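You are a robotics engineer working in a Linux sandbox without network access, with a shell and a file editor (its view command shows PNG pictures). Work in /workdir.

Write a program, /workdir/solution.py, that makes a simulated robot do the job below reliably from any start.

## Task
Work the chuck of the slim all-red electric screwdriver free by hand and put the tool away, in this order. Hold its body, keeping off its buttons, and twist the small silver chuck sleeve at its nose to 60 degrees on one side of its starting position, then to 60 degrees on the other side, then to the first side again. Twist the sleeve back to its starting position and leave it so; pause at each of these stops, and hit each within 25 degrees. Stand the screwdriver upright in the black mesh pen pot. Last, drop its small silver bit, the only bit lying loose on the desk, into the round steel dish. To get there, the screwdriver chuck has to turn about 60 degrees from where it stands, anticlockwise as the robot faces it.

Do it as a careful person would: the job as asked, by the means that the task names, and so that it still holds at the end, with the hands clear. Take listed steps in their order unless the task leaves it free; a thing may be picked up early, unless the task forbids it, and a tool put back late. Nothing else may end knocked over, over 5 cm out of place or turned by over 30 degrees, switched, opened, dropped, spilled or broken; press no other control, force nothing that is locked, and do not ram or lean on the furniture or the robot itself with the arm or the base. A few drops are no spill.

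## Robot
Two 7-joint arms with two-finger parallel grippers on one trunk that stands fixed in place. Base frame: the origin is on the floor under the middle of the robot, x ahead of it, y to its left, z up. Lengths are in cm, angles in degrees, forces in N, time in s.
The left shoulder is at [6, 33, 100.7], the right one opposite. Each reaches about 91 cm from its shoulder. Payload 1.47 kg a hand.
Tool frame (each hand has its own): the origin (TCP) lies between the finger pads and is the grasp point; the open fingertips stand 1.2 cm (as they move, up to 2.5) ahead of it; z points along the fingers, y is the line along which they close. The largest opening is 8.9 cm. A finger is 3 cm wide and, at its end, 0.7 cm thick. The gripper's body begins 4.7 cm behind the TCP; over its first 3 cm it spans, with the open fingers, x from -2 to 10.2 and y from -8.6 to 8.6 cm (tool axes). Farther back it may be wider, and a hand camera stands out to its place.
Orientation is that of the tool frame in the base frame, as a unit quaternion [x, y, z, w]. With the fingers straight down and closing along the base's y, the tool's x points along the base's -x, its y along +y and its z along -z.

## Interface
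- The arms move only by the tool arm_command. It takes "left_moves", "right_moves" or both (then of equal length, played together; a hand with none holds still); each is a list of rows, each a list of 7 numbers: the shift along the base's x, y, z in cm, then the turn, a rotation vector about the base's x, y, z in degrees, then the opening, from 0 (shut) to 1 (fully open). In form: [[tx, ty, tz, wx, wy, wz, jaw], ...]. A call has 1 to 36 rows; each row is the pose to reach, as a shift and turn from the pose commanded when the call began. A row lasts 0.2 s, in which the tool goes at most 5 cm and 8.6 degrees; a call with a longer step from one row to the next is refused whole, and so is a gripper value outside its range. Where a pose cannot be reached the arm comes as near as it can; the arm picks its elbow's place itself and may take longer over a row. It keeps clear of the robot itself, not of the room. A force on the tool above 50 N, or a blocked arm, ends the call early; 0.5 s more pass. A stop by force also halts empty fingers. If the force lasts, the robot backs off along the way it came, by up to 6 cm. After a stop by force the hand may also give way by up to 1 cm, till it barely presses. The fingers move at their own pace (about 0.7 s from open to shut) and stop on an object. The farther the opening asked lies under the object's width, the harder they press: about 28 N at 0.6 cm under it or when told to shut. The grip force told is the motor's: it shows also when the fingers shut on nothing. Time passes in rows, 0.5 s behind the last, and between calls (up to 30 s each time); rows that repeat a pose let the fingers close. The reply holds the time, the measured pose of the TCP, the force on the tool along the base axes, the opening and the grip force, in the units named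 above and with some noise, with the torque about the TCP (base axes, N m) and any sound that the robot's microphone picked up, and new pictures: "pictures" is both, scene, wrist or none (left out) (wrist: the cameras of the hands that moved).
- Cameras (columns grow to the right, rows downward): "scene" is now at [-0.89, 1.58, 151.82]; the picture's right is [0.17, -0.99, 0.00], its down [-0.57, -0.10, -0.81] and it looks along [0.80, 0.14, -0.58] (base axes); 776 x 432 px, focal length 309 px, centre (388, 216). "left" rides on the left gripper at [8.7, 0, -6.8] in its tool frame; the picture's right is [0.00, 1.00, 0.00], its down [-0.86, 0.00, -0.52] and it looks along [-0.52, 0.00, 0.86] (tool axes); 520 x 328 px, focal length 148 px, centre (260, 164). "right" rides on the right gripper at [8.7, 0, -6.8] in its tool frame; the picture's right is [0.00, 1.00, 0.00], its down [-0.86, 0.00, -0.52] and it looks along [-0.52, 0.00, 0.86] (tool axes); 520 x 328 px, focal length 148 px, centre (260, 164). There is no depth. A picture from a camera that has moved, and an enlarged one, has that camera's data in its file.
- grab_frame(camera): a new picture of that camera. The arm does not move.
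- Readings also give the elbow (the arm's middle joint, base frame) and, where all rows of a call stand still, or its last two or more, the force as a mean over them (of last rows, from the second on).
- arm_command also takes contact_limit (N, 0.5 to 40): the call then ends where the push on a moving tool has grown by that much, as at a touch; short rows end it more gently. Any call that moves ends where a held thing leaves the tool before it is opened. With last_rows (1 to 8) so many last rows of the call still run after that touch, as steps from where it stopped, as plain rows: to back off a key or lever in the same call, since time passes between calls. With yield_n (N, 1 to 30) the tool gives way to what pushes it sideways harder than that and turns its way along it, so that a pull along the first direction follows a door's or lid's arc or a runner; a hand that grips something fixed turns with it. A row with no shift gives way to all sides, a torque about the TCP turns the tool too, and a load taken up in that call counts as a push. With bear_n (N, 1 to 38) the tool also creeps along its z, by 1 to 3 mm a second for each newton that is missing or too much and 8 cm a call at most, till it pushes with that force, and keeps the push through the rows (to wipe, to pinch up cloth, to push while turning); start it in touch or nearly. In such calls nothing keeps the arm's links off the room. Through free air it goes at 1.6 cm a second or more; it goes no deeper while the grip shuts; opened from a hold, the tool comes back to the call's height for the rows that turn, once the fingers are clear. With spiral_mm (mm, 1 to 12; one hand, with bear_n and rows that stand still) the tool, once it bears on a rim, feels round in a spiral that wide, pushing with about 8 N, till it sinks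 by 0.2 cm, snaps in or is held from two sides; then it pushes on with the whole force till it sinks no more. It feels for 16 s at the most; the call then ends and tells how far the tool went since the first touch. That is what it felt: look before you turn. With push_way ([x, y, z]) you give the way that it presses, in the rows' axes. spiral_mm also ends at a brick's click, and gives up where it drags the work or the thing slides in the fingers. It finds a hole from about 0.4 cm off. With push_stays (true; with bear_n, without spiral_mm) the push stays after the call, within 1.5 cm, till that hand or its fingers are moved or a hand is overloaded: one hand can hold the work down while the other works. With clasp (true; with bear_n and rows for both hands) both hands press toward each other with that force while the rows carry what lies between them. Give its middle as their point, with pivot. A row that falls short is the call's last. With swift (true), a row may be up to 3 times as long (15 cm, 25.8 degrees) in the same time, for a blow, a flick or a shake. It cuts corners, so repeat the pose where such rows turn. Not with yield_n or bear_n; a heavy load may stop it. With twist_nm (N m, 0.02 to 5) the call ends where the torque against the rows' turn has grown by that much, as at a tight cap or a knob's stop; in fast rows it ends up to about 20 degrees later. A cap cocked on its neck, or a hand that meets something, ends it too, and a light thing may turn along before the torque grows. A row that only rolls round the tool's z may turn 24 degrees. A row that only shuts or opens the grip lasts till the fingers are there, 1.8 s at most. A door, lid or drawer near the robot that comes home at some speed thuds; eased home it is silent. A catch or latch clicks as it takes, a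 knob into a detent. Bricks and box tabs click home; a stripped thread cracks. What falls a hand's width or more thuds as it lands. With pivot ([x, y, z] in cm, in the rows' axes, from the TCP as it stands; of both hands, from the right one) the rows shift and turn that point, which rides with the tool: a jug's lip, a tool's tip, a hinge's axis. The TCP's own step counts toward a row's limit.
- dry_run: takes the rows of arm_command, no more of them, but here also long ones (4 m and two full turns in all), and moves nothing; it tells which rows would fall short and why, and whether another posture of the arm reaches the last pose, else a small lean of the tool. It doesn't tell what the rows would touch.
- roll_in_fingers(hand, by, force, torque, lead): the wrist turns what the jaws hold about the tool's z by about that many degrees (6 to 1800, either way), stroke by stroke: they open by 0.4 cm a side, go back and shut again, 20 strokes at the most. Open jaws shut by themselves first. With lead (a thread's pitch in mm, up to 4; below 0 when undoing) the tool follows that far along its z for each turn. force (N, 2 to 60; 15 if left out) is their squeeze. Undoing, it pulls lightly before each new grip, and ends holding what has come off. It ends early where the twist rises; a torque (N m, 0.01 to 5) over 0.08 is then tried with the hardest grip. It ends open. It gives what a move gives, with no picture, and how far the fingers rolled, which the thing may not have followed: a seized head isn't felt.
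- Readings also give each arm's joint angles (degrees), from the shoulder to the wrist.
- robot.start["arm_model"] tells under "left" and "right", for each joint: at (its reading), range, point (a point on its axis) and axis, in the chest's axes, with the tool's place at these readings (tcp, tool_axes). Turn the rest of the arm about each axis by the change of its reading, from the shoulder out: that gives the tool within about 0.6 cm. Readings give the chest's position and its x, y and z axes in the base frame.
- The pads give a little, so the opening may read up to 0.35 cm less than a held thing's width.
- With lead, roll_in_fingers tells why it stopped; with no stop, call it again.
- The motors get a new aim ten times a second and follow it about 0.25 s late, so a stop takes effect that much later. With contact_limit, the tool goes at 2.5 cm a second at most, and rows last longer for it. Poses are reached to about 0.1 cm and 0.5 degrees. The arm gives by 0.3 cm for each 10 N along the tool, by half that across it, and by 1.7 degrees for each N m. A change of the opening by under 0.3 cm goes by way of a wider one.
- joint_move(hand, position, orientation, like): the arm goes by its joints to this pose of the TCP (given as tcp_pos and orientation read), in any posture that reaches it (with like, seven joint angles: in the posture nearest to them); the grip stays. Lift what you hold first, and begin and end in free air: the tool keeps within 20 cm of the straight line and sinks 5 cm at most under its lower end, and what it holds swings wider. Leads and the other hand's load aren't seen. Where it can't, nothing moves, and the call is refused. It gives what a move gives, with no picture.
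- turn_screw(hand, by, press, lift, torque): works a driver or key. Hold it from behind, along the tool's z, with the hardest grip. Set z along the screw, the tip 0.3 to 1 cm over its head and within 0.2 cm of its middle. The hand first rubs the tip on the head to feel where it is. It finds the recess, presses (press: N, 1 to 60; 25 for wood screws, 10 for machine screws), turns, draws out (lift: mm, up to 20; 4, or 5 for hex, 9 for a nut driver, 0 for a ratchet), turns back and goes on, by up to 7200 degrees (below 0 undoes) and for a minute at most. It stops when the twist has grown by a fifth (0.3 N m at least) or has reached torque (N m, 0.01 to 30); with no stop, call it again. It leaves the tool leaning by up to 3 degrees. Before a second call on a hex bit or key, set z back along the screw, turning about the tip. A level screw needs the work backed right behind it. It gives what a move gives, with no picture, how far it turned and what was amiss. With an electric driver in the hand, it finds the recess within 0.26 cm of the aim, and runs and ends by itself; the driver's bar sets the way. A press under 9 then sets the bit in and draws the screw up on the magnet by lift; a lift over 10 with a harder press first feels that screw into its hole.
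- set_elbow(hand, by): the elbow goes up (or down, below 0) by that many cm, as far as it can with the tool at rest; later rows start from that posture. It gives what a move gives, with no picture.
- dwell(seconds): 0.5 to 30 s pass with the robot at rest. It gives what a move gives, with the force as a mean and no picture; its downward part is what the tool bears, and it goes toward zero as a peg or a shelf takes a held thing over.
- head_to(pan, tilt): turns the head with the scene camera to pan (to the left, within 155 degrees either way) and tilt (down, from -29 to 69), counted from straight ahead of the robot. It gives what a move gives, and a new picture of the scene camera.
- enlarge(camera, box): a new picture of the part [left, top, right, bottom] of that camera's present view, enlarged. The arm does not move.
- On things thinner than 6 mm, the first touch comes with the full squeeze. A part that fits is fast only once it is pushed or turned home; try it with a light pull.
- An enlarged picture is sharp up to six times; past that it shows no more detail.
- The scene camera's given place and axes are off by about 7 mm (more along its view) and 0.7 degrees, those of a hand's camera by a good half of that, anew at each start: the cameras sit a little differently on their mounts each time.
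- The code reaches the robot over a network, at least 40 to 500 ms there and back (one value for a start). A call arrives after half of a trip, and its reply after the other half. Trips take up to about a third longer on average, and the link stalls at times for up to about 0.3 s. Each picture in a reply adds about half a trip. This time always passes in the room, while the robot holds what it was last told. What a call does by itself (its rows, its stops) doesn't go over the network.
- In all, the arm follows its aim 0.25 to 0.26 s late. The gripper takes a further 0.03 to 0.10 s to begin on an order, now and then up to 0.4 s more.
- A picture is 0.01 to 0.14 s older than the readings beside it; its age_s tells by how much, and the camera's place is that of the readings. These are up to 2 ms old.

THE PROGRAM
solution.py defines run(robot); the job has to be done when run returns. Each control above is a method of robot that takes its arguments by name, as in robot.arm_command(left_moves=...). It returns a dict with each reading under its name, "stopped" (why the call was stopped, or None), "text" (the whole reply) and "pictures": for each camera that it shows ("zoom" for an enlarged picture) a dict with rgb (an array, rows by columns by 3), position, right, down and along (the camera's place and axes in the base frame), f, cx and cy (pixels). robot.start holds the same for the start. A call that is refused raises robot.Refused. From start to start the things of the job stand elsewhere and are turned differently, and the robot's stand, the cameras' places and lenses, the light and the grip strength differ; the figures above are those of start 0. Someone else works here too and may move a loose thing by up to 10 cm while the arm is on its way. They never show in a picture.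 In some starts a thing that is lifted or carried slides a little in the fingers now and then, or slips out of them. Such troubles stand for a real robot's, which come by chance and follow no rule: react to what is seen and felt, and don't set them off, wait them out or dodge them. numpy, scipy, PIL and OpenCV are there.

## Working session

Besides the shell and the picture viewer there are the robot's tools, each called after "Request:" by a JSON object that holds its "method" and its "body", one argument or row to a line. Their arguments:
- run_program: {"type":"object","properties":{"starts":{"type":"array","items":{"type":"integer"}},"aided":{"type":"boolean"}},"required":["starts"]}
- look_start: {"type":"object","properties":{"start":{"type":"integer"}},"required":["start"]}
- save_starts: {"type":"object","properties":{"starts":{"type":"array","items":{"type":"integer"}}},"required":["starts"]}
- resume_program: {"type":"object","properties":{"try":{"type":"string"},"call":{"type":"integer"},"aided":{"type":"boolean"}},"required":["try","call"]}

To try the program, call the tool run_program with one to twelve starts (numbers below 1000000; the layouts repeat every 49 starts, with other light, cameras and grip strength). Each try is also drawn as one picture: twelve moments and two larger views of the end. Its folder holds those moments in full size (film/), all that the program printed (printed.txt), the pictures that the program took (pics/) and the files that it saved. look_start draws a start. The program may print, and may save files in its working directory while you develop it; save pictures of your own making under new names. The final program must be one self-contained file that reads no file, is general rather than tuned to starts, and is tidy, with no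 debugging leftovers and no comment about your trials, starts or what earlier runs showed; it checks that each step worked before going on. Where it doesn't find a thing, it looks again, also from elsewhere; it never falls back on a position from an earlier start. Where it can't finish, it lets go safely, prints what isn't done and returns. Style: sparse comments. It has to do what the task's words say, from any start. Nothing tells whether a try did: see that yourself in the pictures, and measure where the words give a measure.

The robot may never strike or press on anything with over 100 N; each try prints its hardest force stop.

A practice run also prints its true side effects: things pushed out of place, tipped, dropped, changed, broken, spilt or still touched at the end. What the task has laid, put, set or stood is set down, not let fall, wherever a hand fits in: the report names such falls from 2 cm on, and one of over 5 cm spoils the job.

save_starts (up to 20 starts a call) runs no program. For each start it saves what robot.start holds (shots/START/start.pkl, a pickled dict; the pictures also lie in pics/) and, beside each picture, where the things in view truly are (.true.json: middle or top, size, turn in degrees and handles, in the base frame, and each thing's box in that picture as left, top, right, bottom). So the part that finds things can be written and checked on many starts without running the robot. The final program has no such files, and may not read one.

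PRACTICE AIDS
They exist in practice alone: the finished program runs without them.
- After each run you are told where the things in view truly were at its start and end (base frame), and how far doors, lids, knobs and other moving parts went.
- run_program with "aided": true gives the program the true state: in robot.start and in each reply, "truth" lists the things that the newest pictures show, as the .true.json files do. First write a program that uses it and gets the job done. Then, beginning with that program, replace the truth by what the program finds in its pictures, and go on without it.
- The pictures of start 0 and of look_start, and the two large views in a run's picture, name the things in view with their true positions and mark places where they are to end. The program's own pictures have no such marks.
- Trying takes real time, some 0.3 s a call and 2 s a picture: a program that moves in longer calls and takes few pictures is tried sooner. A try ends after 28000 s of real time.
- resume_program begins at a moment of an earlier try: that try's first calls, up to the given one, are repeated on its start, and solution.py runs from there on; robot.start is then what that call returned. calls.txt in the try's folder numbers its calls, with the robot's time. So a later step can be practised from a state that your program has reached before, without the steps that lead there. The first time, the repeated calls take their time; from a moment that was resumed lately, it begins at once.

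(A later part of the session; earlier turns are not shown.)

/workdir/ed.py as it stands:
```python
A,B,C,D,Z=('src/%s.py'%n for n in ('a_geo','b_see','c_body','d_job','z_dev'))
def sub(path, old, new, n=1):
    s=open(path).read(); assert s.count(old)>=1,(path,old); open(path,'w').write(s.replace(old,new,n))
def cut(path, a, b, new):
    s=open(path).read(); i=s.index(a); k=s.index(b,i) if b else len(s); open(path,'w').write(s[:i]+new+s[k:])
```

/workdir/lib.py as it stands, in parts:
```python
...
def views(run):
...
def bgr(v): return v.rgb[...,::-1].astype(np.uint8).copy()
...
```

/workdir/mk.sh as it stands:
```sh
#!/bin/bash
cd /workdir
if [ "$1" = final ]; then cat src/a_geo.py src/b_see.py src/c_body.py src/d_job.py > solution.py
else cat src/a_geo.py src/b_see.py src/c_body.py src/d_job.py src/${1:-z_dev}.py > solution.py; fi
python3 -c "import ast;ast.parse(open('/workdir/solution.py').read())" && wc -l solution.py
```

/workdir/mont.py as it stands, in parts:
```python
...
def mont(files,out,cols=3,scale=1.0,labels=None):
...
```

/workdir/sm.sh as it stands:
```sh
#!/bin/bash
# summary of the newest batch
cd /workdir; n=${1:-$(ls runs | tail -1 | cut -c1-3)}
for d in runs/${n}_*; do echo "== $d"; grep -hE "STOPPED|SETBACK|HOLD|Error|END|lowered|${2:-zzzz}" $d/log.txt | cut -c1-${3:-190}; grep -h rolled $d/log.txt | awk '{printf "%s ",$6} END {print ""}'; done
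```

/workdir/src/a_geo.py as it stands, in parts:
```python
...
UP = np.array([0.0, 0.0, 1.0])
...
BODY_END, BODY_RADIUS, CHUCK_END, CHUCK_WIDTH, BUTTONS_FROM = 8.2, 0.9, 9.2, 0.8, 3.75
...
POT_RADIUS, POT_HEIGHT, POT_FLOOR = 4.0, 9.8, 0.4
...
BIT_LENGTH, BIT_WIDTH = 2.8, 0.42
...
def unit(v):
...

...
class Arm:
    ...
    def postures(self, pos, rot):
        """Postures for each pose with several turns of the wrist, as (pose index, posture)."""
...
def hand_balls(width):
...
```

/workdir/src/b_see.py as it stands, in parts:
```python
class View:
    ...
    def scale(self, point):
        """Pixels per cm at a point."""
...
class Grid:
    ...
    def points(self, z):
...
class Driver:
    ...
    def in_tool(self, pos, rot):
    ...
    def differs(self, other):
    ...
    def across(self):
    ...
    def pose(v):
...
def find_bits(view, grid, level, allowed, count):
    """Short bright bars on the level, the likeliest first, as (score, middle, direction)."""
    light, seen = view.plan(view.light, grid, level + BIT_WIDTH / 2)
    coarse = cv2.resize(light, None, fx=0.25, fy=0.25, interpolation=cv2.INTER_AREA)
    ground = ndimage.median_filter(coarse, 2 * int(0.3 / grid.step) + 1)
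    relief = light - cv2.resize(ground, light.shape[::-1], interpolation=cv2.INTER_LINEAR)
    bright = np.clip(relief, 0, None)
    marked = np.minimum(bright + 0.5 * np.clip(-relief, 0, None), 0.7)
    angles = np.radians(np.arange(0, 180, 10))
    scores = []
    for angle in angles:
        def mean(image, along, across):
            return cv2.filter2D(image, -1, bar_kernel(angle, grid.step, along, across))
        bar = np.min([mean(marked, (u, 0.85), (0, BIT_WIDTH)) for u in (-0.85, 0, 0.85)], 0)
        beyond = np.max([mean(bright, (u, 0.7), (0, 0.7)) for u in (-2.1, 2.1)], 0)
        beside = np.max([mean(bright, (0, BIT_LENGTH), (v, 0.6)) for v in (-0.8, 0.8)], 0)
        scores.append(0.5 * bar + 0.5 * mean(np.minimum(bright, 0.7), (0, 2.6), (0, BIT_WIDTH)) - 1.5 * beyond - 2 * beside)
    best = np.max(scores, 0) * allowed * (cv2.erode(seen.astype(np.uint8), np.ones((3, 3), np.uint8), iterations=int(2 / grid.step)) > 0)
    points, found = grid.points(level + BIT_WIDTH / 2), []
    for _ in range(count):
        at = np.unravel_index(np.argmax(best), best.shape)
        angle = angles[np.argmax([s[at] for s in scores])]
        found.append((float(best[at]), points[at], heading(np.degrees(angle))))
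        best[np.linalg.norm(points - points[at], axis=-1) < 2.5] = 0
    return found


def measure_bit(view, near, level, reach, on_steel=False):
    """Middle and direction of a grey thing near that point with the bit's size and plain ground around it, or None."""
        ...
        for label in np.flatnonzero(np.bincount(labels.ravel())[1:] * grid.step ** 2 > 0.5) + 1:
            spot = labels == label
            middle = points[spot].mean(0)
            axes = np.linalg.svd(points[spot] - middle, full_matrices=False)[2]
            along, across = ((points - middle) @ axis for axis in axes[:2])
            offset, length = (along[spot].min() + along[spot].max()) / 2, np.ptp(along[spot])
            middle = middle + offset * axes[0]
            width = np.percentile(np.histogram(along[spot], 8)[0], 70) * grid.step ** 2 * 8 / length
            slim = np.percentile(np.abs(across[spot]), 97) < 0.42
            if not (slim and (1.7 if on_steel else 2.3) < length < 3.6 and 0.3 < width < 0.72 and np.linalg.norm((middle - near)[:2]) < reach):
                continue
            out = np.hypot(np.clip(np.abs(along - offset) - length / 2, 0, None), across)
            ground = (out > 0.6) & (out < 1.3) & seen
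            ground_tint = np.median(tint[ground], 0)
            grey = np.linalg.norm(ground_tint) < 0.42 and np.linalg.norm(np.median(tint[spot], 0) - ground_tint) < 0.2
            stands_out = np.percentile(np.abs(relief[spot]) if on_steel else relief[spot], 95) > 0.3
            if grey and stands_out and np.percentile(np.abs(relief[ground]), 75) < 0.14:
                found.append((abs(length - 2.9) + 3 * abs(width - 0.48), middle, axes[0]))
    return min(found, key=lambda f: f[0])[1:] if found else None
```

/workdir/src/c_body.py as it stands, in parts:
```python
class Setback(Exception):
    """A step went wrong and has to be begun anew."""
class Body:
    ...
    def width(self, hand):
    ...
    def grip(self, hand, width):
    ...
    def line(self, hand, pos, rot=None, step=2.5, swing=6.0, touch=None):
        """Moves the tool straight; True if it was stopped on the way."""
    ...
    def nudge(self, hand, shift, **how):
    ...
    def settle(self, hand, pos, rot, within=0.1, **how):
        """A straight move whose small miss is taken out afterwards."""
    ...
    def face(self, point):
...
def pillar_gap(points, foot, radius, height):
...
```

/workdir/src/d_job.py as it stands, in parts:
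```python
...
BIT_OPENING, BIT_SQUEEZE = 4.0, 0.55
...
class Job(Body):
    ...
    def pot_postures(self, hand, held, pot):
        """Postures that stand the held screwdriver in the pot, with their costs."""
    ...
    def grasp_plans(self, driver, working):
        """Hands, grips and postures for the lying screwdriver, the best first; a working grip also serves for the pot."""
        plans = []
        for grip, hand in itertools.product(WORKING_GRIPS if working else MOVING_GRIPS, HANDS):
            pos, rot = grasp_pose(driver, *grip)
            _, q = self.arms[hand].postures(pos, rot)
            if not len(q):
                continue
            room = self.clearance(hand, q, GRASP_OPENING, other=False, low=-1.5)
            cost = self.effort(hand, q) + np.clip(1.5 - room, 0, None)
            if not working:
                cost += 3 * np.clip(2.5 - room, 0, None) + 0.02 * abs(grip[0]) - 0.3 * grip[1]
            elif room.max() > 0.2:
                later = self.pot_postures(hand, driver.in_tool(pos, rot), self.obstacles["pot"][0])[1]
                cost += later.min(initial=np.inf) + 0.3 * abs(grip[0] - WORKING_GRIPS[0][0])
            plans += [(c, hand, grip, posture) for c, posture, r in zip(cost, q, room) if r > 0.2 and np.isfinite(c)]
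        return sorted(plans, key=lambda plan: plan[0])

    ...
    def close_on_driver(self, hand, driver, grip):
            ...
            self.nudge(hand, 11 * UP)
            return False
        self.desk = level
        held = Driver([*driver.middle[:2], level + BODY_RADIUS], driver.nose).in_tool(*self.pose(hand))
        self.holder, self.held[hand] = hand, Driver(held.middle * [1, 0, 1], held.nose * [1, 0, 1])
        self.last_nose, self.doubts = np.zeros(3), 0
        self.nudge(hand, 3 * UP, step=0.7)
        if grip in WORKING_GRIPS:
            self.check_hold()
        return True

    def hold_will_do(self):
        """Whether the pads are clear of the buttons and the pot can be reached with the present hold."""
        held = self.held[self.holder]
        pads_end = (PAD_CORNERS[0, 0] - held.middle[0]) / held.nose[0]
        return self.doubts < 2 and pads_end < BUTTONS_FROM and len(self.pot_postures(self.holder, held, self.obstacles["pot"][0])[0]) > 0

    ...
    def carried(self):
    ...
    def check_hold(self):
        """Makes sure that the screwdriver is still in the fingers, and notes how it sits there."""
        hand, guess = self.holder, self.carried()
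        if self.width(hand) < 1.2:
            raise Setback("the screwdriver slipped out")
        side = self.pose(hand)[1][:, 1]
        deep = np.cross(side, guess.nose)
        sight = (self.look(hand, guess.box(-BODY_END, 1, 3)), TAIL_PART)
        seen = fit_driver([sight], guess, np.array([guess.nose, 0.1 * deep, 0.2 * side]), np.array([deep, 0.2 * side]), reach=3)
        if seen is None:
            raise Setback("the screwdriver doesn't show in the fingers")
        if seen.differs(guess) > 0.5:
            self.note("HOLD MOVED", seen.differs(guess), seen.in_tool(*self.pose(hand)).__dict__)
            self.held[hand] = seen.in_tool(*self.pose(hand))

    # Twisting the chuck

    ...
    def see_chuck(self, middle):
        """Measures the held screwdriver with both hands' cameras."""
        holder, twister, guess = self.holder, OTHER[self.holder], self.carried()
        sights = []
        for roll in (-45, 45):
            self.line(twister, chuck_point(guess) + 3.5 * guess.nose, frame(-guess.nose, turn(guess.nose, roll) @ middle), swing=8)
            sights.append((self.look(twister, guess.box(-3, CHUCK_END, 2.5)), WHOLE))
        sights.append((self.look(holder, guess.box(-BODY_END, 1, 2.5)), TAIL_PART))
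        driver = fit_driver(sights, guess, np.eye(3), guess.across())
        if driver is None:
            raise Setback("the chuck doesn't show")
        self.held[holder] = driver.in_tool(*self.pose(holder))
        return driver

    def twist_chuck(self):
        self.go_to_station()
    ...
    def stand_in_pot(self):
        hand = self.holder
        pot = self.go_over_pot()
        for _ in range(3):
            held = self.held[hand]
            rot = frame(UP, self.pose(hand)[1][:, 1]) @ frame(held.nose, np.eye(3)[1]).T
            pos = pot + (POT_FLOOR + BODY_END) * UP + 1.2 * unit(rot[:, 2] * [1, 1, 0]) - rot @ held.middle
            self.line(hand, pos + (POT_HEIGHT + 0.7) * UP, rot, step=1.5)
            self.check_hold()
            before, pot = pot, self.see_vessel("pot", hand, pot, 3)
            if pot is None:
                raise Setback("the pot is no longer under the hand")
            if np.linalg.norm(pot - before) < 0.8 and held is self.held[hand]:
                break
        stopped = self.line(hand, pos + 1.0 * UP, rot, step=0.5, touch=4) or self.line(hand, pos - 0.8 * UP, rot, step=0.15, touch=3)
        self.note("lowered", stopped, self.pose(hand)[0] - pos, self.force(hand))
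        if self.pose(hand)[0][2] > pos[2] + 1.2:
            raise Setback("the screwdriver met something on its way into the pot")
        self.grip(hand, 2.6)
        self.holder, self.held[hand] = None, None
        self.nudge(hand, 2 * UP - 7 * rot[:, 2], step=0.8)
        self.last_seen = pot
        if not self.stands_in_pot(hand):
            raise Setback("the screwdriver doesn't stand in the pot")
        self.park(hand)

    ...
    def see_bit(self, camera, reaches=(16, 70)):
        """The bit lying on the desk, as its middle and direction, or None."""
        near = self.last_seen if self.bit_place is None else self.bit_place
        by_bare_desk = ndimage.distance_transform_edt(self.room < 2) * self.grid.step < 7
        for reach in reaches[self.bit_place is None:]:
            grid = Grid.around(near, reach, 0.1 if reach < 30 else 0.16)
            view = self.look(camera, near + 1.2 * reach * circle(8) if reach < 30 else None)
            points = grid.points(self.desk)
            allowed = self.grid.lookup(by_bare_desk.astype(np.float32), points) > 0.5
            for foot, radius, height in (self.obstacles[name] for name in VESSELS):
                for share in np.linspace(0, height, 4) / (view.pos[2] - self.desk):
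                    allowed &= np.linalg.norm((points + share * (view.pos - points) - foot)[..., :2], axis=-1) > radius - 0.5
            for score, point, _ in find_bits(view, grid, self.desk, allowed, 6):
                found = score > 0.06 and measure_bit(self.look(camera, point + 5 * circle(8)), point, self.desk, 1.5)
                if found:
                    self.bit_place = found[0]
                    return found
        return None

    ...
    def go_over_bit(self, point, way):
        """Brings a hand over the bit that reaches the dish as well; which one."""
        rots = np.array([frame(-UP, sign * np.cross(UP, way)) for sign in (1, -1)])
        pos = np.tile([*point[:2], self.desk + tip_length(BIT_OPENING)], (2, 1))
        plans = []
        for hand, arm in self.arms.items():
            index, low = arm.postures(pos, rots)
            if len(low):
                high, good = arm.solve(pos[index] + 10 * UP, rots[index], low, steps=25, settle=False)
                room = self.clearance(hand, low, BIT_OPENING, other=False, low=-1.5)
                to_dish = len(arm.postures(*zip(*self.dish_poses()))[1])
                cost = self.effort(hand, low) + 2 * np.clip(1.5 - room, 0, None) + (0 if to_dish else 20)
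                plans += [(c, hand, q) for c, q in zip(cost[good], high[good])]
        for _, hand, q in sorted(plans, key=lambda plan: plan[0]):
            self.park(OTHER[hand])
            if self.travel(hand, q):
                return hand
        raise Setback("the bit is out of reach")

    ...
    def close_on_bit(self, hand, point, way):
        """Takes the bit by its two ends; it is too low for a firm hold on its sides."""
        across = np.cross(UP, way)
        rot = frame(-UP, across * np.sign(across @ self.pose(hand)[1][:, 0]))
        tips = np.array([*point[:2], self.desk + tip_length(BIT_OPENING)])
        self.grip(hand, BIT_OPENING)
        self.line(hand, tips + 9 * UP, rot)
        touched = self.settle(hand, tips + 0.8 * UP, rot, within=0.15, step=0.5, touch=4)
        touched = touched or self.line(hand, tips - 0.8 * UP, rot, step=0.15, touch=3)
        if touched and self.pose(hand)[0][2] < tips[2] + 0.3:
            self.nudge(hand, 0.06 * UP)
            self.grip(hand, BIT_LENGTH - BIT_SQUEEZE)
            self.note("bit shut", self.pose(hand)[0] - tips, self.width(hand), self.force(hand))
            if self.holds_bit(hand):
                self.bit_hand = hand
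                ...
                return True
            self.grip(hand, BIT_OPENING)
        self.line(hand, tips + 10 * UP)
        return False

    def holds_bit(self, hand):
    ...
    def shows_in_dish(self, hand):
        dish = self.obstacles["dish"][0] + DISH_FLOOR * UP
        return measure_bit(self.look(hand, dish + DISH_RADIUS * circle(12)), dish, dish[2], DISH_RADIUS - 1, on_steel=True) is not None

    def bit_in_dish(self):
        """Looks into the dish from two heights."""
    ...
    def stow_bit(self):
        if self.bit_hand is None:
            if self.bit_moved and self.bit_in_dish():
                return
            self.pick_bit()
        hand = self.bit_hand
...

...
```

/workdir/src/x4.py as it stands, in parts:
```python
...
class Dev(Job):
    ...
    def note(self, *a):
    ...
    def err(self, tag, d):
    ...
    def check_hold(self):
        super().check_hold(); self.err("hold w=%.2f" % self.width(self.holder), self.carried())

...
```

View /workdir/v/a.png

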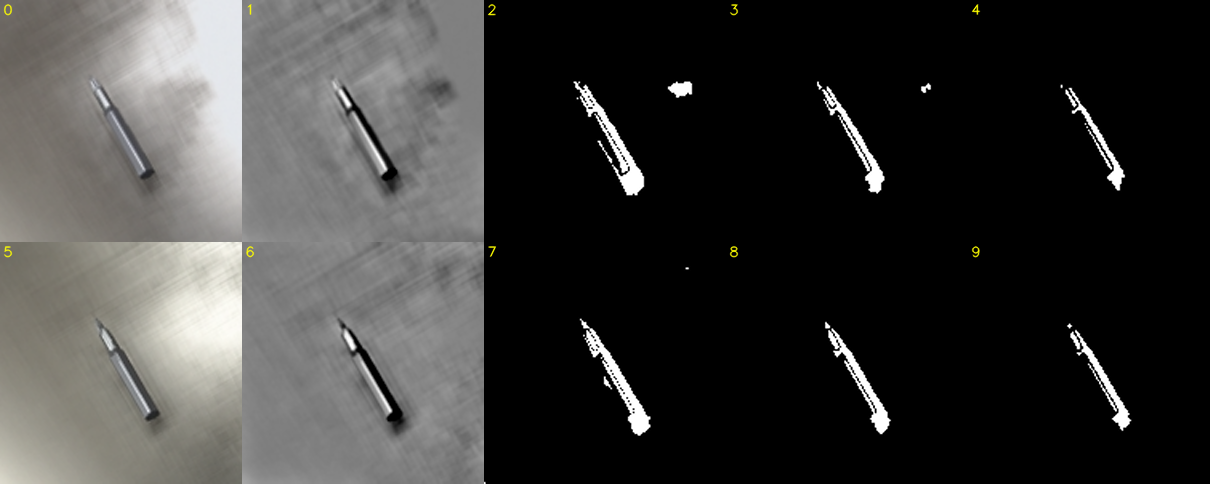

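```bash
cd /workdir && python3 - <<'E'
exec(open('/workdir/ed.py').read())
cut(B,"            slim = np.percentile(np.abs(across[spot])","            out = np.hypot",'''            slim = np.percentile(np.abs(across[spot]), 97) < 0.42 * leeway
            sized = abs(length - 2.95) < 0.65 * leeway ** 2 and abs(width - 0.51) < 0.21 * leeway
            if not (slim and sized and np.linalg.norm((middle - near)[:2]) < reach):
                continue
''')
sub(B,'''    points, found = grid.points(level + BIT_WIDTH / 2), []
    for limit in (0.12, 0.18, 0.26):''','''    points, found, leeway = grid.points(level + BIT_WIDTH / 2), [], 1.3 if on_steel else 1.0
    for limit in (0.12, 0.15, 0.2, 0.26):''')
sub(D,"DISH_RADIUS - 1, on_steel","DISH_RADIUS - 1.8, on_steel")
sub(D,'''            if self.bit_moved and self.bit_in_dish():
                return
''','''            if self.bit_moved:
                self.face(self.bit_place)
                if not self.see_bit("scene") and self.bit_in_dish():
                    return
''')
E
cat > t_x.py <<'E'
exec(open('lib.py').read())
for f in sorted(glob.glob('runs/01[78]_*/views.pkl')):
    r=f.split('/')[1]
    for i,v in enumerate(views(r)):
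        if v.who[-1] in('shows_in_dish','stow_bit'):
            d=np.array(v.truth['steel parts dish']['centre']); d[2]=76.4
            t=np.array(v.truth['fitted cross bit']['centre'])
            m=measure_bit(v,d,76.4,5.6,True); print(r,v.who,'%.0f'%v.scale(d),t[2],None if m is None else m[0]-t)
E
python3 t_x.py; ./mk.sh
```

```text
017_start13 ['attempt', 'stow_bit'] 37 76.6 [-0.19 -0.    0.01]
017_start19 ['attempt', 'stow_bit'] 37 76.6 [0.43 0.2  0.01]
017_start21 ['attempt', 'stow_bit'] 36 76.6 [0.31 0.21 0.01]
017_start4 ['attempt', 'stow_bit'] 38 76.6 [0.36 0.15 0.01]
018_start24 ['bit_in_dish', 'shows_in_dish'] 23 75.2 None
018_start24 ['bit_in_dish', 'shows_in_dish'] 22 75.2 None
018_start24 ['stow_bit', 'shows_in_dish'] 23 76.6 [0.34 0.25 0.01]
018_start33 ['stow_bit', 'shows_in_dish'] 24 76.6 [0.48 0.23 0.01]
018_start40 ['stow_bit', 'shows_in_dish'] 24 76.6 [0.43 0.2  0.01]
018_start40 ['bit_in_dish', 'shows_in_dish'] 23 76.6 [ 0.02 -0.1   0.01]
018_start41 ['stow_bit', 'shows_in_dish'] 24 76.6 [0.35 0.28 0.01]
018_start41 ['bit_in_dish', 'shows_in_dish'] 23 76.6 [ 0.03 -0.01  0.01]
1550 solution.py
```

Request:
{"method": "run_program", "body": {
  "starts": [27,9,5,7,8,10],
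  "aided": true
}}

```text
start 27: the program ran to its end; ended at 1027 s after 1094 calls; force stops 0; side effects: none; picture: runs/020_start27/film.png
truly, at the start (base frame, cm): red electric screwdriver middle [56.7, 1.4, 75.9], turned -158.0 degrees; pen pot top [52.6, -8.8, 75.4], turned 73.0 degrees; dish top [57.5, 24.8, 76.4], turned 97.0 degrees; pen pot middle [52.6, -8.8, 79.9], turned 73.0 degrees; steel parts dish middle [57.5, 24.8, 77.1], turned 97.0 degrees
truly, at the end (base frame, cm): fitted cross bit middle [61.2, 18.7, 75.2], turned -83.0 degrees; dish top [57.4, 24.7, 76.4], turned 99.0 degrees
truly, parts that move: screwdriver chuck turns from 0 (shut) to 360 (open) degrees: 0 at the start, -59.8 to 60.5 on the way, 0.6 at the end; screwdriver tighten button slides from 0 (shut) to 1 (open) mm: -0 at the start, -0 to -0 on the way, -0 at the end; screwdriver loosen button slides from 0 (shut) to 1 (open) mm: -0 at the start, -0 to -0 on the way, -0 at the end; keyboard enter key slides from 0 (shut) to 3 (open) mm: -0 at the start, -0 to -0 on the way, -0 at the end; keyboard space key slides from 0 (shut) to 3 (open) mm: -0 at the start, -0 to -0 on the way, -0 at the end; keyboard right arrow key slides from 0 (shut) to 3 (open) mm: -0 at the start, -0 to -0 on the way, -0 at the end; keyboard down arrow key slides from 0 (shut) to 3 (open) mm: -0 at the start, -0 to -0 on the way, -0 at the end; keyboard left arrow key slides from 0 (shut) to 3 (open) mm: -0 at the start, -0 to -0 on the way, -0 at the end
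Setback: the bit could not be taken.
Setback: the bit could not be taken.
Setback: the bit could not be taken.
Setback: the bit could not be taken.
Setback: the bit could not be taken.
Setback: the bit could not be taken.
Not done: drop the bit into the dish.

start 9: the program ran to its end; ended at 227 s after 169 calls; force stops 0; side effects: none; picture: runs/020_start9/film.png
truly, at the start (base frame, cm): red electric screwdriver middle [63.6, -8.0, 75.9], turned 180.0 degrees; pen pot top [59.3, -18.6, 75.4], turned -139.0 degrees; dish top [55.4, 35.6, 76.4], turned -106.0 degrees; steel parts dish middle [55.4, 35.6, 77.1], turned -106.0 degrees; pen pot middle [59.3, -18.6, 79.9], turned -139.0 degrees
truly, at the end (base frame, cm): red electric screwdriver middle [60.3, -18.6, 83.6], turned 114.0 degrees; pen pot top [59.3, -18.6, 75.4], turned -139.0 degrees; fitted cross bit middle [55.2, 35.7, 76.6], turned -63.0 degrees; dish top [55.4, 35.6, 76.4], turned -106.0 degrees; steel parts dish middle [55.4, 35.6, 77.1], turned -106.0 degrees
truly, parts that move: screwdriver chuck turns from 0 (shut) to 360 (open) degrees: 0 at the start, -59.8 to 60.2 on the way, 0.2 at the end; screwdriver tighten button slides from 0 (shut) to 1 (open) mm: -0 at the start, -0 to -0 on the way, -0 at the end; screwdriver loosen button slides from 0 (shut) to 1 (open) mm: -0 at the start, -0 to -0 on the way, -0 at the end; keyboard enter key slides from 0 (shut) to 3 (open) mm: -0 at the start, -0 to -0 on the way, -0 at the end; keyboard second shift key slides from 0 (shut) to 3 (open) mm: -0 at the start, -0 to -0 on the way, -0 at the end; mint earbud case lid turns from 0 (shut) to 125 (open) degrees: -0 at the start, -0 to -0 on the way, -0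 at the end; mouse menu button slides from 0 (shut) to 1 (open) mm: -0 at the start, -0 to -0 on the way, -0 at the end; mouse wheel turns from 0 (shut) to 360 (open) degrees: 0 at the start, 0 to 0 on the way, 0 at the end
The chuck is worked free, the screwdriver stands in the pot and the bit lies in the dish.

start 5: the program ran to its end; ended at 165 s after 129 calls; force stops 0; side effects: none; picture: runs/020_start5/film.png
truly, at the start (base frame, cm): red electric screwdriver middle [68.6, 5.0, 75.9], turned -175.0 degrees; pen pot top [66.9, -33.2, 75.4], turned 173.0 degrees; dish top [59.4, 30.5, 76.4], turned 125.0 degrees; steel parts dish middle [59.4, 30.5, 77.1], turned 125.0 degrees
truly, at the end (base frame, cm): red electric screwdriver middle [67.4, -34.0, 83.6], turned 31.0 degrees; pen pot top [66.9, -33.2, 75.4], turned 173.0 degrees; fitted cross bit middle [59.2, 30.1, 76.6], turned -60.0 degrees; dish top [59.4, 30.5, 76.4], turned 125.0 degrees
truly, parts that move: screwdriver loosen button slides from 0 (shut) to 1 (open) mm: -0 at the start, -0 to -0 on the way, -0 at the end; screwdriver chuck turns from 0 (shut) to 360 (open) degrees: 0 at the start, -60.5 to 60.4 on the way, 0.1 at the end; screwdriver tighten button slides from 0 (shut) to 1 (open) mm: -0 at the start, -0 to -0 on the way, -0 at the end; keyboard right arrow key slides from 0 (shut) to 3 (open) mm: -0 at the start, -0 to -0 on the way, -0 at the end; keyboard down arrow key slides from 0 (shut) to 3 (open) mm: -0 at the start, -0 to -0 on the way, -0 at the end; keyboard page down key slides from 0 (shut) to 3 (open) mm: -0 at the start, -0 to -0 on the way, -0 at the end; keyboard left arrow key slides from 0 (shut) to 3 (open) mm: -0 at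 the start, -0 to -0 on the way, -0 at the end; keyboard up arrow key slides from 0 (shut) to 3 (open) mm: -0 at the start, -0 to -0 on the way, -0 at the end
The chuck is worked free, the screwdriver stands in the pot and the bit lies in the dish.

start 7: the program ran to its end; ended at 172 s after 131 calls; force stops 0; side effects: none; picture: runs/020_start7/film.png
truly, at the start (base frame, cm): red electric screwdriver middle [59.9, 2.4, 75.9], turned -118.0 degrees; pen pot top [53.2, -23.4, 75.4], turned 106.0 degrees; dish top [58.6, 46.9, 76.4], turned -15.0 degrees; pen pot middle [53.2, -23.4, 79.9], turned 106.0 degrees; steel parts dish middle [58.6, 46.9, 77.1], turned -15.0 degrees; drive adapter cable middle [70.7, 38.3, 75.5]; keyboard second shift key middle [78.3, 22.3, 77.2], slid to -0.0 (shut 0.0, open 0.3)
truly, at the end (base frame, cm): red electric screwdriver middle [52.9, -23.2, 83.6], turned 75.0 degrees; pen pot top [53.3, -23.6, 75.4], turned 106.0 degrees; fitted cross bit middle [58.0, 46.4, 76.6], turned -62.0 degrees; dish top [58.6, 46.9, 76.4], turned -15.0 degrees; steel parts dish middle [58.6, 46.9, 77.1], turned -15.0 degrees
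truly, parts that move: keyboard second shift key slides from 0 (shut) to 3 (open) mm: -0 at the start, -0 to -0 on the way, -0 at the end; keyboard down arrow key slides from 0 (shut) to 3 (open) mm: -0 at the start, -0 to -0 on the way, -0 at the end; keyboard left arrow key slides from 0 (shut) to 3 (open) mm: -0 at the start, -0 to -0 on the way, -0 at the end; keyboard right arrow key slides from 0 (shut) to 3 (open) mm: -0 at the start, -0 to -0 on the way, -0 at the end; keyboard second control key slides from 0 (shut) to 3 (open) mm: -0 at the start, -0 to -0 on the way, -0 at the end; keyboard fn key slides from 0 (shut) to 3 (open) mm: -0 at the start, -0 to -0 on the way, -0 at the end; keyboard second alt key slides from 0 (shut) to 3 (open) mm: -0 at the start, -0 to -0 on the way, -0 at the end; keyboard up arrow key slides from 0 (shut) to 3 (open) mm: -0 at the start, -0 to -0 on the way, -0 at the end
The chuck is worked free, the screwdriver stands in the pot and the bit lies in the dish.

start 8: the program ran to its end; ended at 213 s after 137 calls; force stops 0; side effects: none; picture: runs/020_start8/film.png
truly, at the start (base frame, cm): red electric screwdriver middle [57.7, 5.9, 75.9], turned -128.0 degrees; pen pot top [61.1, -13.0, 75.4], turned -45.0 degrees; dish top [57.0, 36.4, 76.4], turned -30.0 degrees; pen pot middle [61.1, -13.0, 79.9], turned -45.0 degrees; steel parts dish middle [57.0, 36.4, 77.1], turned -30.0 degrees; black adapter plug middle [79.5, -10.6, 75.4], turned -160.0 degrees; marker pen middle [77.5, -26.0, 75.9], turned -84.0 degrees
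truly, at the end (base frame, cm): red electric screwdriver middle [61.5, -12.6, 83.6], turned 156.0 degrees; fitted cross bit middle [56.7, 35.9, 76.6], turned -61.0 degrees; dish top [57.0, 36.4, 76.4], turned -30.0 degrees
truly, parts that move: screwdriver chuck turns from 0 (shut) to 360 (open) degrees: 0 at the start, -60.1 to 60 on the way, 0.3 at the end; screwdriver loosen button slides from 0 (shut) to 1 (open) mm: -0 at the start, -0 to -0 on the way, -0 at the end; screwdriver tighten button slides from 0 (shut) to 1 (open) mm: -0 at the start, -0 to -0 on the way, -0 at the end; mouse menu button slides from 0 (shut) to 1 (open) mm: -0 at the start, -0 to -0 on the way, -0 at the end; mouse main button slides from 0 (shut) to 1 (open) mm: -0 at the start, -0 to -0 on the way, -0 at the end; keyboard second shift key slides from 0 (shut) to 3 (open) mm: -0 at the start, -0 to -0 on the way, -0 at the end; keyboard enter key slides from 0 (shut) to 3 (open) mm: -0 at the start, -0 to -0 on the way, -0 at the end; keyboard backslash key slides from 0 (shut) to 3 (open) mm: -0 at the start, -0 to -0 on the way, -0 at the end
The chuck is worked free, the screwdriver stands in the pot and the bit lies in the dish.

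start 10: the program ran to its end; ended at 180 s after 132 calls; force stops 0; side effects: none; picture: runs/020_start10/film.png
truly, at the start (base frame, cm): red electric screwdriver middle [58.1, 1.6, 75.9], turned -145.0 degrees; pen pot top [52.9, -33.9, 75.4], turned 162.0 degrees; dish top [55.6, 40.7, 76.4], turned -140.0 degrees; pen pot middle [52.9, -33.9, 79.9], turned 162.0 degrees; black adapter plug middle [79.5, -15.6, 75.4], turned -160.0 degrees
truly, at the end (base frame, cm): red electric screwdriver middle [53.3, -34.5, 83.6], turned 134.0 degrees; pen pot top [52.9, -33.9, 75.4], turned 162.0 degrees; fitted cross bit middle [56.3, 41.2, 76.6], turned -62.0 degrees; dish top [55.6, 40.7, 76.4], turned -140.0 degrees; screwdriver tighten button middle [52.6, -35.1, 89.6], slid to -0.0 (shut 0.0, open 0.1); screwdriver loosen button middle [52.6, -35.1, 88.0], slid to -0.0 (shut 0.0, open 0.1); pen pot middle [52.9, -33.9, 79.9], turned 162.0 degrees; steel parts dish middle [55.6, 40.7, 77.1], turned -140.0 degrees
truly, parts that move: screwdriver chuck turns from 0 (shut) to 360 (open) degrees: 0 at the start, -60.1 to 60.5 on the way, 0.1 at the end; screwdriver tighten button slides from 0 (shut) to 1 (open) mm: -0 at the start, -0 to -0 on the way, -0 at the end; screwdriver loosen button slides from 0 (shut) to 1 (open) mm: -0 at the start, -0 to -0 on the way, -0 at the end; keyboard second shift key slides from 0 (shut) to 3 (open) mm: -0 at the start, -0 to -0 on the way, -0 at the end; keyboard enter key slides from 0 (shut) to 3 (open) mm: -0 at the start, -0 to -0 on the way, -0 at the end; keyboard backspace key slides from 0 (shut) to 3 (open) mm: -0 at the start, -0 to -0 on the way, -0 at the end; keyboard space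 key slides from 0 (shut) to 3 (open) mm: -0 at the start, -0 to -0 on the way, -0 at the end; keyboard right arrow key slides from 0 (shut) to 3 (open) mm: -0 at the start, -0 to -0 on the way, -0 at the end
The chuck is worked free, the screwdriver stands in the pot and the bit lies in the dish.
```

```bash
cd /workdir && ./sm.sh 020 'grip |TRUTH|bit shut|lay|station' 200 | head -90
```

```text
== runs/020_start10
27 t=25 grip right (35, 1.7) 1.0 True
42 t=52 station 0 5.08 [   6.22   36.97    5.03  113.06  -75.45  -37.85 -144.88] [ 31.43  34.17   0.01  62.28   0.    83.55 -88.57]
90 t=125 lowered True [-0.01  0.01 -0.26] [-0.2 -0.5  0.7]
118 t=158 bit shut [0.1  0.04 0.12] 2.8 [ 0.  -0.3  0.3]
131 t=176 END ('red elect', [53.3, -34.5, 83.6], 90) ('pen pot', [52.9, -33.9, 79.9], 0) ('fitted cr', [56.3, 41.2, 76.6], 90) ('steel par', [55.6, 40.7, 77.1], 0)
60.0 -60.1 60.5 0.0 
== runs/020_start27
27 t=25 grip right (0, -0.5) 1.77 True
43 t=46 lay {'middle': array([60.  , 10.  , 75.89]), 'nose': array([-0.94,  0.35,  0.  ])}
60 t=66 grip left (35, 1.7) 1.59 True
76 t=90 station 0 6.7 [ 52.57  22.67  -4.87 117.77 -72.11  55.26 -48.87] [ 37.79  30.43   0.03  68.25  -0.01  81.32 -52.19]
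122 t=160 lowered True [ 0.04 -0.06  0.08] [-0.1 -0.1 -0.6]
151 t=193 bit shut [0.05 0.04 0.18] 2.28 [-0.6  0.3  1.6]
201 t=240 SETBACK the bit could not be taken [('left', 3.95, array([61.33, 18.61, 87.31])), ('right', 3.01, array([ 30.08, -55.01, 107.73]))]
203 t=241 TRUTH ('red elect', [54.0, -8.8, 83.6], 90, -94.0) ('fitted cr', [61.2, 18.7, 75.2], 90, -83.0)
377 t=392 SETBACK the bit could not be taken [('left', 4.0, array([61.16, 18.72, 87.19])), ('right', 3.01, array([ 30.03, -54.99, 107.73]))]
379 t=394 TRUTH ('red elect', [54.0, -8.8, 83.6], 90, -94.0) ('fitted cr', [61.2, 18.7, 75.2], 90, -83.0)
553 t=545 SETBACK the bit could not be taken [('left', 4.02, array([61.31, 18.66, 87.35])), ('right', 3.01, array([ 30.02, -55.01, 107.74]))]
555 t=547 TRUTH ('red elect', [54.0, -8.8, 83.6], 90, -94.0) ('fitted cr', [61.2, 18.7, 75.2], 90, -83.0)
729 t=700 SETBACK the bit could not be taken [('left', 4.0, array([61.07, 18.56, 87.2 ])), ('right', 3.01, array([ 30.  , -54.98, 107.74]))]
731 t=701 TRUTH ('red elect', [54.0, -8.8, 83.6], 90, -94.0) ('fitted cr', [61.2, 18.7, 75.2], 90, -83.0)
905 t=854 SETBACK the bit could not be taken [('left', 3.99, array([61.15, 18.33, 87.37])), ('right', 3.01, array([ 30.02, -55.01, 107.73]))]
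907 t=855 TRUTH ('red elect', [54.0, -8.8, 83.6], 90, -94.0) ('fitted cr', [61.2, 18.7, 75.2], 90, -83.0)
1081 t=1010 SETBACK the bit could not be taken [('left', 3.97, array([61.15, 18.66, 87.18])), ('right', 3.01, array([ 30.02, -55.02, 107.72]))]
1083 t=1012 TRUTH ('red elect', [54.0, -8.8, 83.6], 90, -94.0) ('fitted cr', [61.2, 18.7, 75.2], 90, -83.0)
1092 t=1024 END ('red elect', [54.0, -8.8, 83.6], 90) ('pen pot', [52.6, -8.8, 79.9], 0) ('fitted cr', [61.2, 18.7, 75.2], 90) ('steel par', [57.4, 24.7, 77.1], 0)
60.4 -59.8 60.5 0.6 
== runs/020_start5
27 t=24 grip right (35, 1.7) 2.23 True
42 t=48 station 0 5.92 [ 50.51  46.05  -3.65  80.79 -63.41  59.86 -64.04] [ 25.38  41.07   0.02  51.04  -0.01  87.88 -64.6 ]
85 t=113 lowered True [ 0.03  0.05 -0.07] [-0.7 -0.5 -0.2]
114 t=145 bit shut [ 0.09 -0.04  0.17] 2.77 [-0.8  0.8  2.8]
127 t=161 END ('red elect', [67.4, -34.0, 83.6], 90) ('pen pot', [66.9, -33.2, 79.9], 0) ('fitted cr', [59.2, 30.1, 76.6], 90) ('steel par', [59.4, 30.5, 77.1], 0)
60.4 -60.5 59.5 0.1 
== runs/020_start7
27 t=24 grip right (35, 1.7) 0.43 True
42 t=49 station 0 5.09 [  1.19  43.7   44.45 120.45  -1.35 -23.59 144.65] [ 20.18   8.73   0.01  99.    -0.01  72.28 -99.81]
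91 t=120 lowered True [-0.02  0.02 -0.19] [-1.3  0.6  0.5]
117 t=151 bit shut [-0.03  0.05  0.13] 2.79 [0.1 0.  0.7]
130 t=169 END ('red elect', [52.9, -23.2, 83.6], 90) ('pen pot', [53.3, -23.6, 79.9], 0) ('fitted cr', [58.0, 46.4, 76.6], 90) ('steel par', [58.6, 46.9, 77.1], 0)
60.0 -60.1 60.1 0.2 
== runs/020_start8
36 t=43 grip right (35, 1.7) 1.78 True
50 t=71 station 0 4.44 [  10.8    38.73    6.86  110.48  -69.81  -33.96 -146.26] [ 27.4   27.42   0.01  72.82  -0.    79.77 -92.58]
88 t=138 HOLD MOVED 2.26 {'middle': array([1.98, 0.02, 3.97]), 'nose': array([-0.89,  0.  , -0.46])}
96 t=151 lowered True [ 0.09 -0.06 -0.3 ] [ 0.5  0.4 -0.2]
123 t=188 bit shut [-0.01 -0.02  0.15] 2.8 [1.5 0.5 1.7]
136 t=208 END ('red elect', [61.5, -12.6, 83.6], 90) ('pen pot', [61.1, -13.0, 79.9], 0) ('fitted cr', [56.7, 35.9, 76.6], 90) ('steel par', [57.0, 36.4, 77.1], 0)
60.0 -60.0 59.9 0.3 
== runs/020_start9
30 t=27 grip right (0, -0.5) 1.46 True
46 t=51 lay {'middle': array([60.  ,  5.  , 75.89]), 'nose': array([-0.9 ,  0.43,  0.  ])}
63 t=72 grip left (35, 1.7) 1.41 True
79 t=98 station 0 4.8 [ 51.26  33.4   -4.04 101.06 -67.92  56.79 -55.93] [ 31.43  34.07   0.01  62.5   -0.01  83.42 -58.56]
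128 t=170 lowered True [0.02 0.02 0.14] [-0.2  0.1  0.6]
155 t=206 bit shut [ 0.04 -0.01  0.2 ] 2.79 [0.  0.3 3.5]
168 t=223 END ('red elect', [60.3, -18.6, 83.6], 90) ('pen pot', [59.3, -18.6, 79.9], 0) ('fitted cr', [55.2, 35.7, 76.6], 90) ('steel par', [55.4, 35.6, 77.1], 0)
60.0 -59.8 60.1 0.2 
```

```bash
cd /workdir; awk '$1>=126 && $1<=204' runs/020_start27/log.txt | cut -c1-150; cat > t_x.py <<'E'
exec(open('lib.py').read())
V=views('020_start27')
ids=[i for i,v in enumerate(V) if v.name=='left' and v.who[-1] in('see_bit',)][:6]
for i in ids: print(i,V[i].truth['fitted cross bit']['centre'],V[i].hands['left'][0])
mont([bgr(V[i]) for i in ids],'v/a.png',3,0.9,ids)
E
python3 t_x.py; sed -n 143,156p runs/020_start27/calls.txt
```

```text
134 t=169 see_bit scene [ 1.23 -1.15 -0.02]
140 t=179 see_bit left [ 0.03  0.05 -0.02]
144 t=179 see dish left [-0.01  0.29]
151 t=193 bit shut [0.05 0.04 0.18] 2.28 [-0.6  0.3  1.6]
158 t=199 see_bit left [ 0.11 -0.04 -0.02]
162 t=199 see dish left [-0.01  0.22]
167 t=205 see_bit left [ 0.12 -0.06 -0.02]
171 t=205 see dish left [0.03 0.15]
180 t=218 see_bit left [ 0.11 -0.04 -0.02]
184 t=218 see dish left [0.03 0.1 ]
193 t=230 see_bit left [ 0.11 -0.04 -0.02]
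197 t=230 see dish left [0.03 0.1 ]
201 t=240 SETBACK the bit could not be taken [('left', 3.95, array([61.33, 18.61, 87.31])), ('right', 3.01, array([ 30.08, -55.01, 107.73]))]
203 t=241 TRUTH ('red elect', [54.0, -8.8, 83.6], 90, -94.0) ('fitted cr', [61.2, 18.7, 75.2], 90, -83.0)
59 [56.6, 15.0, 75.2] [57.82 13.92 87.36]
60 [56.6, 15.0, 75.2] [57.82 13.92 87.36]
65 [61.2, 18.7, 75.2] [56.59 15.04 87.28]
66 [61.2, 18.7, 75.2] [56.59 15.04 87.28]
71 [61.2, 18.7, 75.2] [61.32 18.7  87.36]
72 [61.2, 18.7, 75.2] [61.32 18.7  87.36]
143 180.9 s enlarge
144 181.3 s enlarge
145 182.9 s arm_command
146 184.0 s arm_command
147 188.1 s arm_command
148 188.9 s arm_command
149 191.0 s arm_command
150 191.8 s arm_command
151 193.1 s arm_command
152 194.4 s arm_command
153 195.8 s arm_command
154 196.8 s joint_move
155 197.7 s joint_move
156 199.2 s arm_command
```

View /workdir/v/a.png

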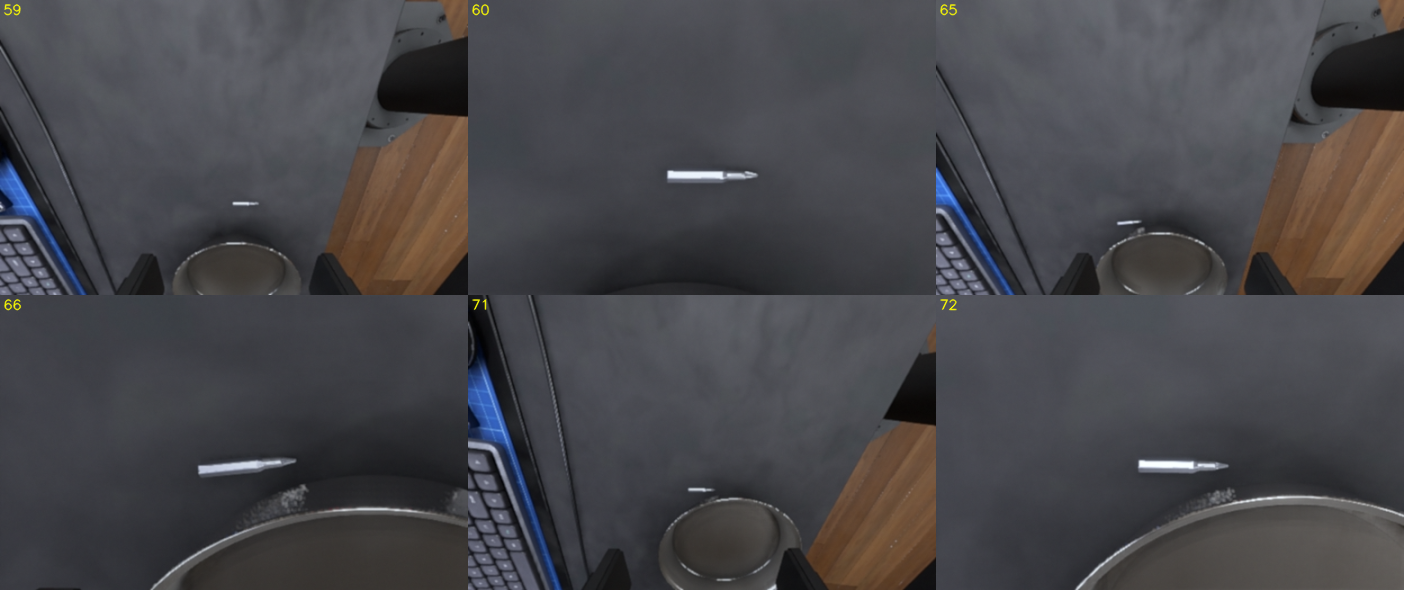

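```bash
cd /workdir && python3 - <<'E'
exec(open('/workdir/ed.py').read())
sub(D,'''        self.line(hand, tips + 9 * UP, rot)
        touched = self.settle(hand, tips + 0.8 * UP, rot, within=0.15, step=0.5, touch=4)
        touched = touched or''','''        aside = self.way_past_dish(tips, rot)
        self.note("aside", aside)
        self.line(hand, tips + aside + 9 * UP, rot)
        touched = self.settle(hand, tips + aside + 0.8 * UP, rot, within=0.15, step=0.5, touch=4)
        if aside.any() and not touched:
            touched = self.settle(hand, tips + 0.8 * UP, rot, within=0.15, step=0.25, touch=10)
        touched = touched or''')
sub(D,'''        self.line(hand, tips + 10 * UP)
        return False
''','''        self.nudge(hand, 9 * UP)
        return False

    def way_past_dish(self, pos, rot):
        """How far aside the hand has to come down to miss the dish's rim; from there it eases the dish off the bit."""
        dish, balls = self.obstacles["dish"], hand_balls(BIT_OPENING)
        shifts = np.outer(np.arange(0, 7, 0.5), unit((pos - dish[0]) * [1, 1, 0]))
        gaps = (pillar_gap(pos + shifts[:, None] + balls[:, :3] @ rot.T, *dish) - balls[:, 3]).min(1)
        return shifts[np.argmax(np.minimum(gaps, 0.2))]
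''')
sub(D,'''                for share in np.linspace(0, height, 4) / (view.pos[2] - self.desk):
                    allowed &= np.linalg.norm((points + share * (view.pos - points) - foot)[..., :2], axis=-1) > radius - 0.5
''','''                for share in np.linspace(0, 1, 4):
                    passing = points + share * height / (view.pos[2] - self.desk) * (view.pos - points)
                    allowed &= np.linalg.norm((passing - foot)[..., :2], axis=-1) > radius - 1.7 + share
''')
sub(D,'''        plans = []
        for hand, arm in self.arms.items():
            index, low = arm.postures(pos, rots)''','''        behind_dish = np.clip(10 - np.linalg.norm((pos + 5 * rots[:, :, 0] - self.obstacles["dish"][0])[:, :2], axis=1), 0, None)
        plans = []
        for hand, arm in self.arms.items():
            index, low = arm.postures(pos, rots)''')
sub(D,"np.clip(1.5 - room, 0, None) + (0 if to_dish else 20)","np.clip(1.5 - room, 0, None) + behind_dish[index] + (0 if to_dish else 20)")
# slides
sub(D,'''        if seen.differs(guess) > 0.5:
            self.note("HOLD MOVED", seen.differs(guess), seen.in_tool(*self.pose(hand)).__dict__)
            self.held[hand] = seen.in_tool(*self.pose(hand))
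''','''        if seen.differs(guess) > 0.5:
            self.note("HOLD MOVED", seen.differs(guess), seen.in_tool(*self.pose(hand)).__dict__)
            self.held[hand] = seen.in_tool(*self.pose(hand))
        return seen.differs(guess)
''')
sub(D,'"""Makes sure that the screwdriver is still in the fingers, and notes how it sits there."""','"""Makes sure that the screwdriver is still in the fingers and notes how it sits there; how far it has slid."""')
sub(D,'''                    self.check_hold()
                    self.grip(twister, 4.0)''','''                    if self.check_hold() > 1.0:
                        raise Setback("the screwdriver slid in the fingers")
                    self.grip(twister, 4.0)''')
sub(D,'''        self.held[holder] = driver.in_tool(*self.pose(holder))
        return driver''','''        self.held[holder] = driver.in_tool(*self.pose(holder))
        if driver.differs(guess) > 1.5:
            raise Setback("the screwdriver slid in the fingers")
        return driver''')
sub(D,'''            raise Setback("the screwdriver met something on its way into the pot")''','''            self.line(hand, pos + (POT_HEIGHT + 4) * UP, rot, step=1.0)
            raise Setback("the screwdriver met something on its way into the pot")''')
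sub(D,'''        return self.doubts < 2 and pads_end < BUTTONS_FROM and len(self.pot_postures(self.holder, held, self.obstacles["pot"][0])[0]) > 0''',
'''        if self.doubts > 1 or pads_end > (BUTTONS_FROM if self.stops else BODY_END - 2):
            return False
        return len(self.pot_postures(self.holder, held, self.obstacles["pot"][0])[0]) > 0''')
sub(Z,'super().check_hold(); self.err("hold w=%.2f" % self.width(self.holder), self.carried())','r = super().check_hold(); self.err("hold w=%.2f" % self.width(self.holder), self.carried()); return r')
E
./mk.sh; grep -hE "see_driver|grip " runs/020_start8/log.txt runs/018_start24/log.txt runs/018_start40/log.txt | cut -c1-90
```

```text
1570 solution.py
7 t=8 see_driver scene mid [ 1.67 -0.84  0.  ]
26 t=27 see_driver scene mid [ 1.48 -1.    0.  ]
32 t=43 see_driver right mid [0.09 0.   0.11]
36 t=43 grip right (35, 1.7) 1.78 True
7 t=8 see_driver scene mid [0.25 0.23 0.  ]
31 t=32 see_driver scene mid [0.37 0.28 0.  ]
37 t=45 see_driver right mid [-0.03  0.15  0.18]
42 t=45 grip right (35, 1.7) 0.51 True
7 t=9 see_driver scene mid [ 0.55 -0.99  0.  ]
21 t=14 see_driver scene mid [ 0.37 -0.84  0.  ]
27 t=32 see_driver right mid [-0.07  0.01  0.19]
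32 t=32 grip right (35, 1.7) 0.98 True
```

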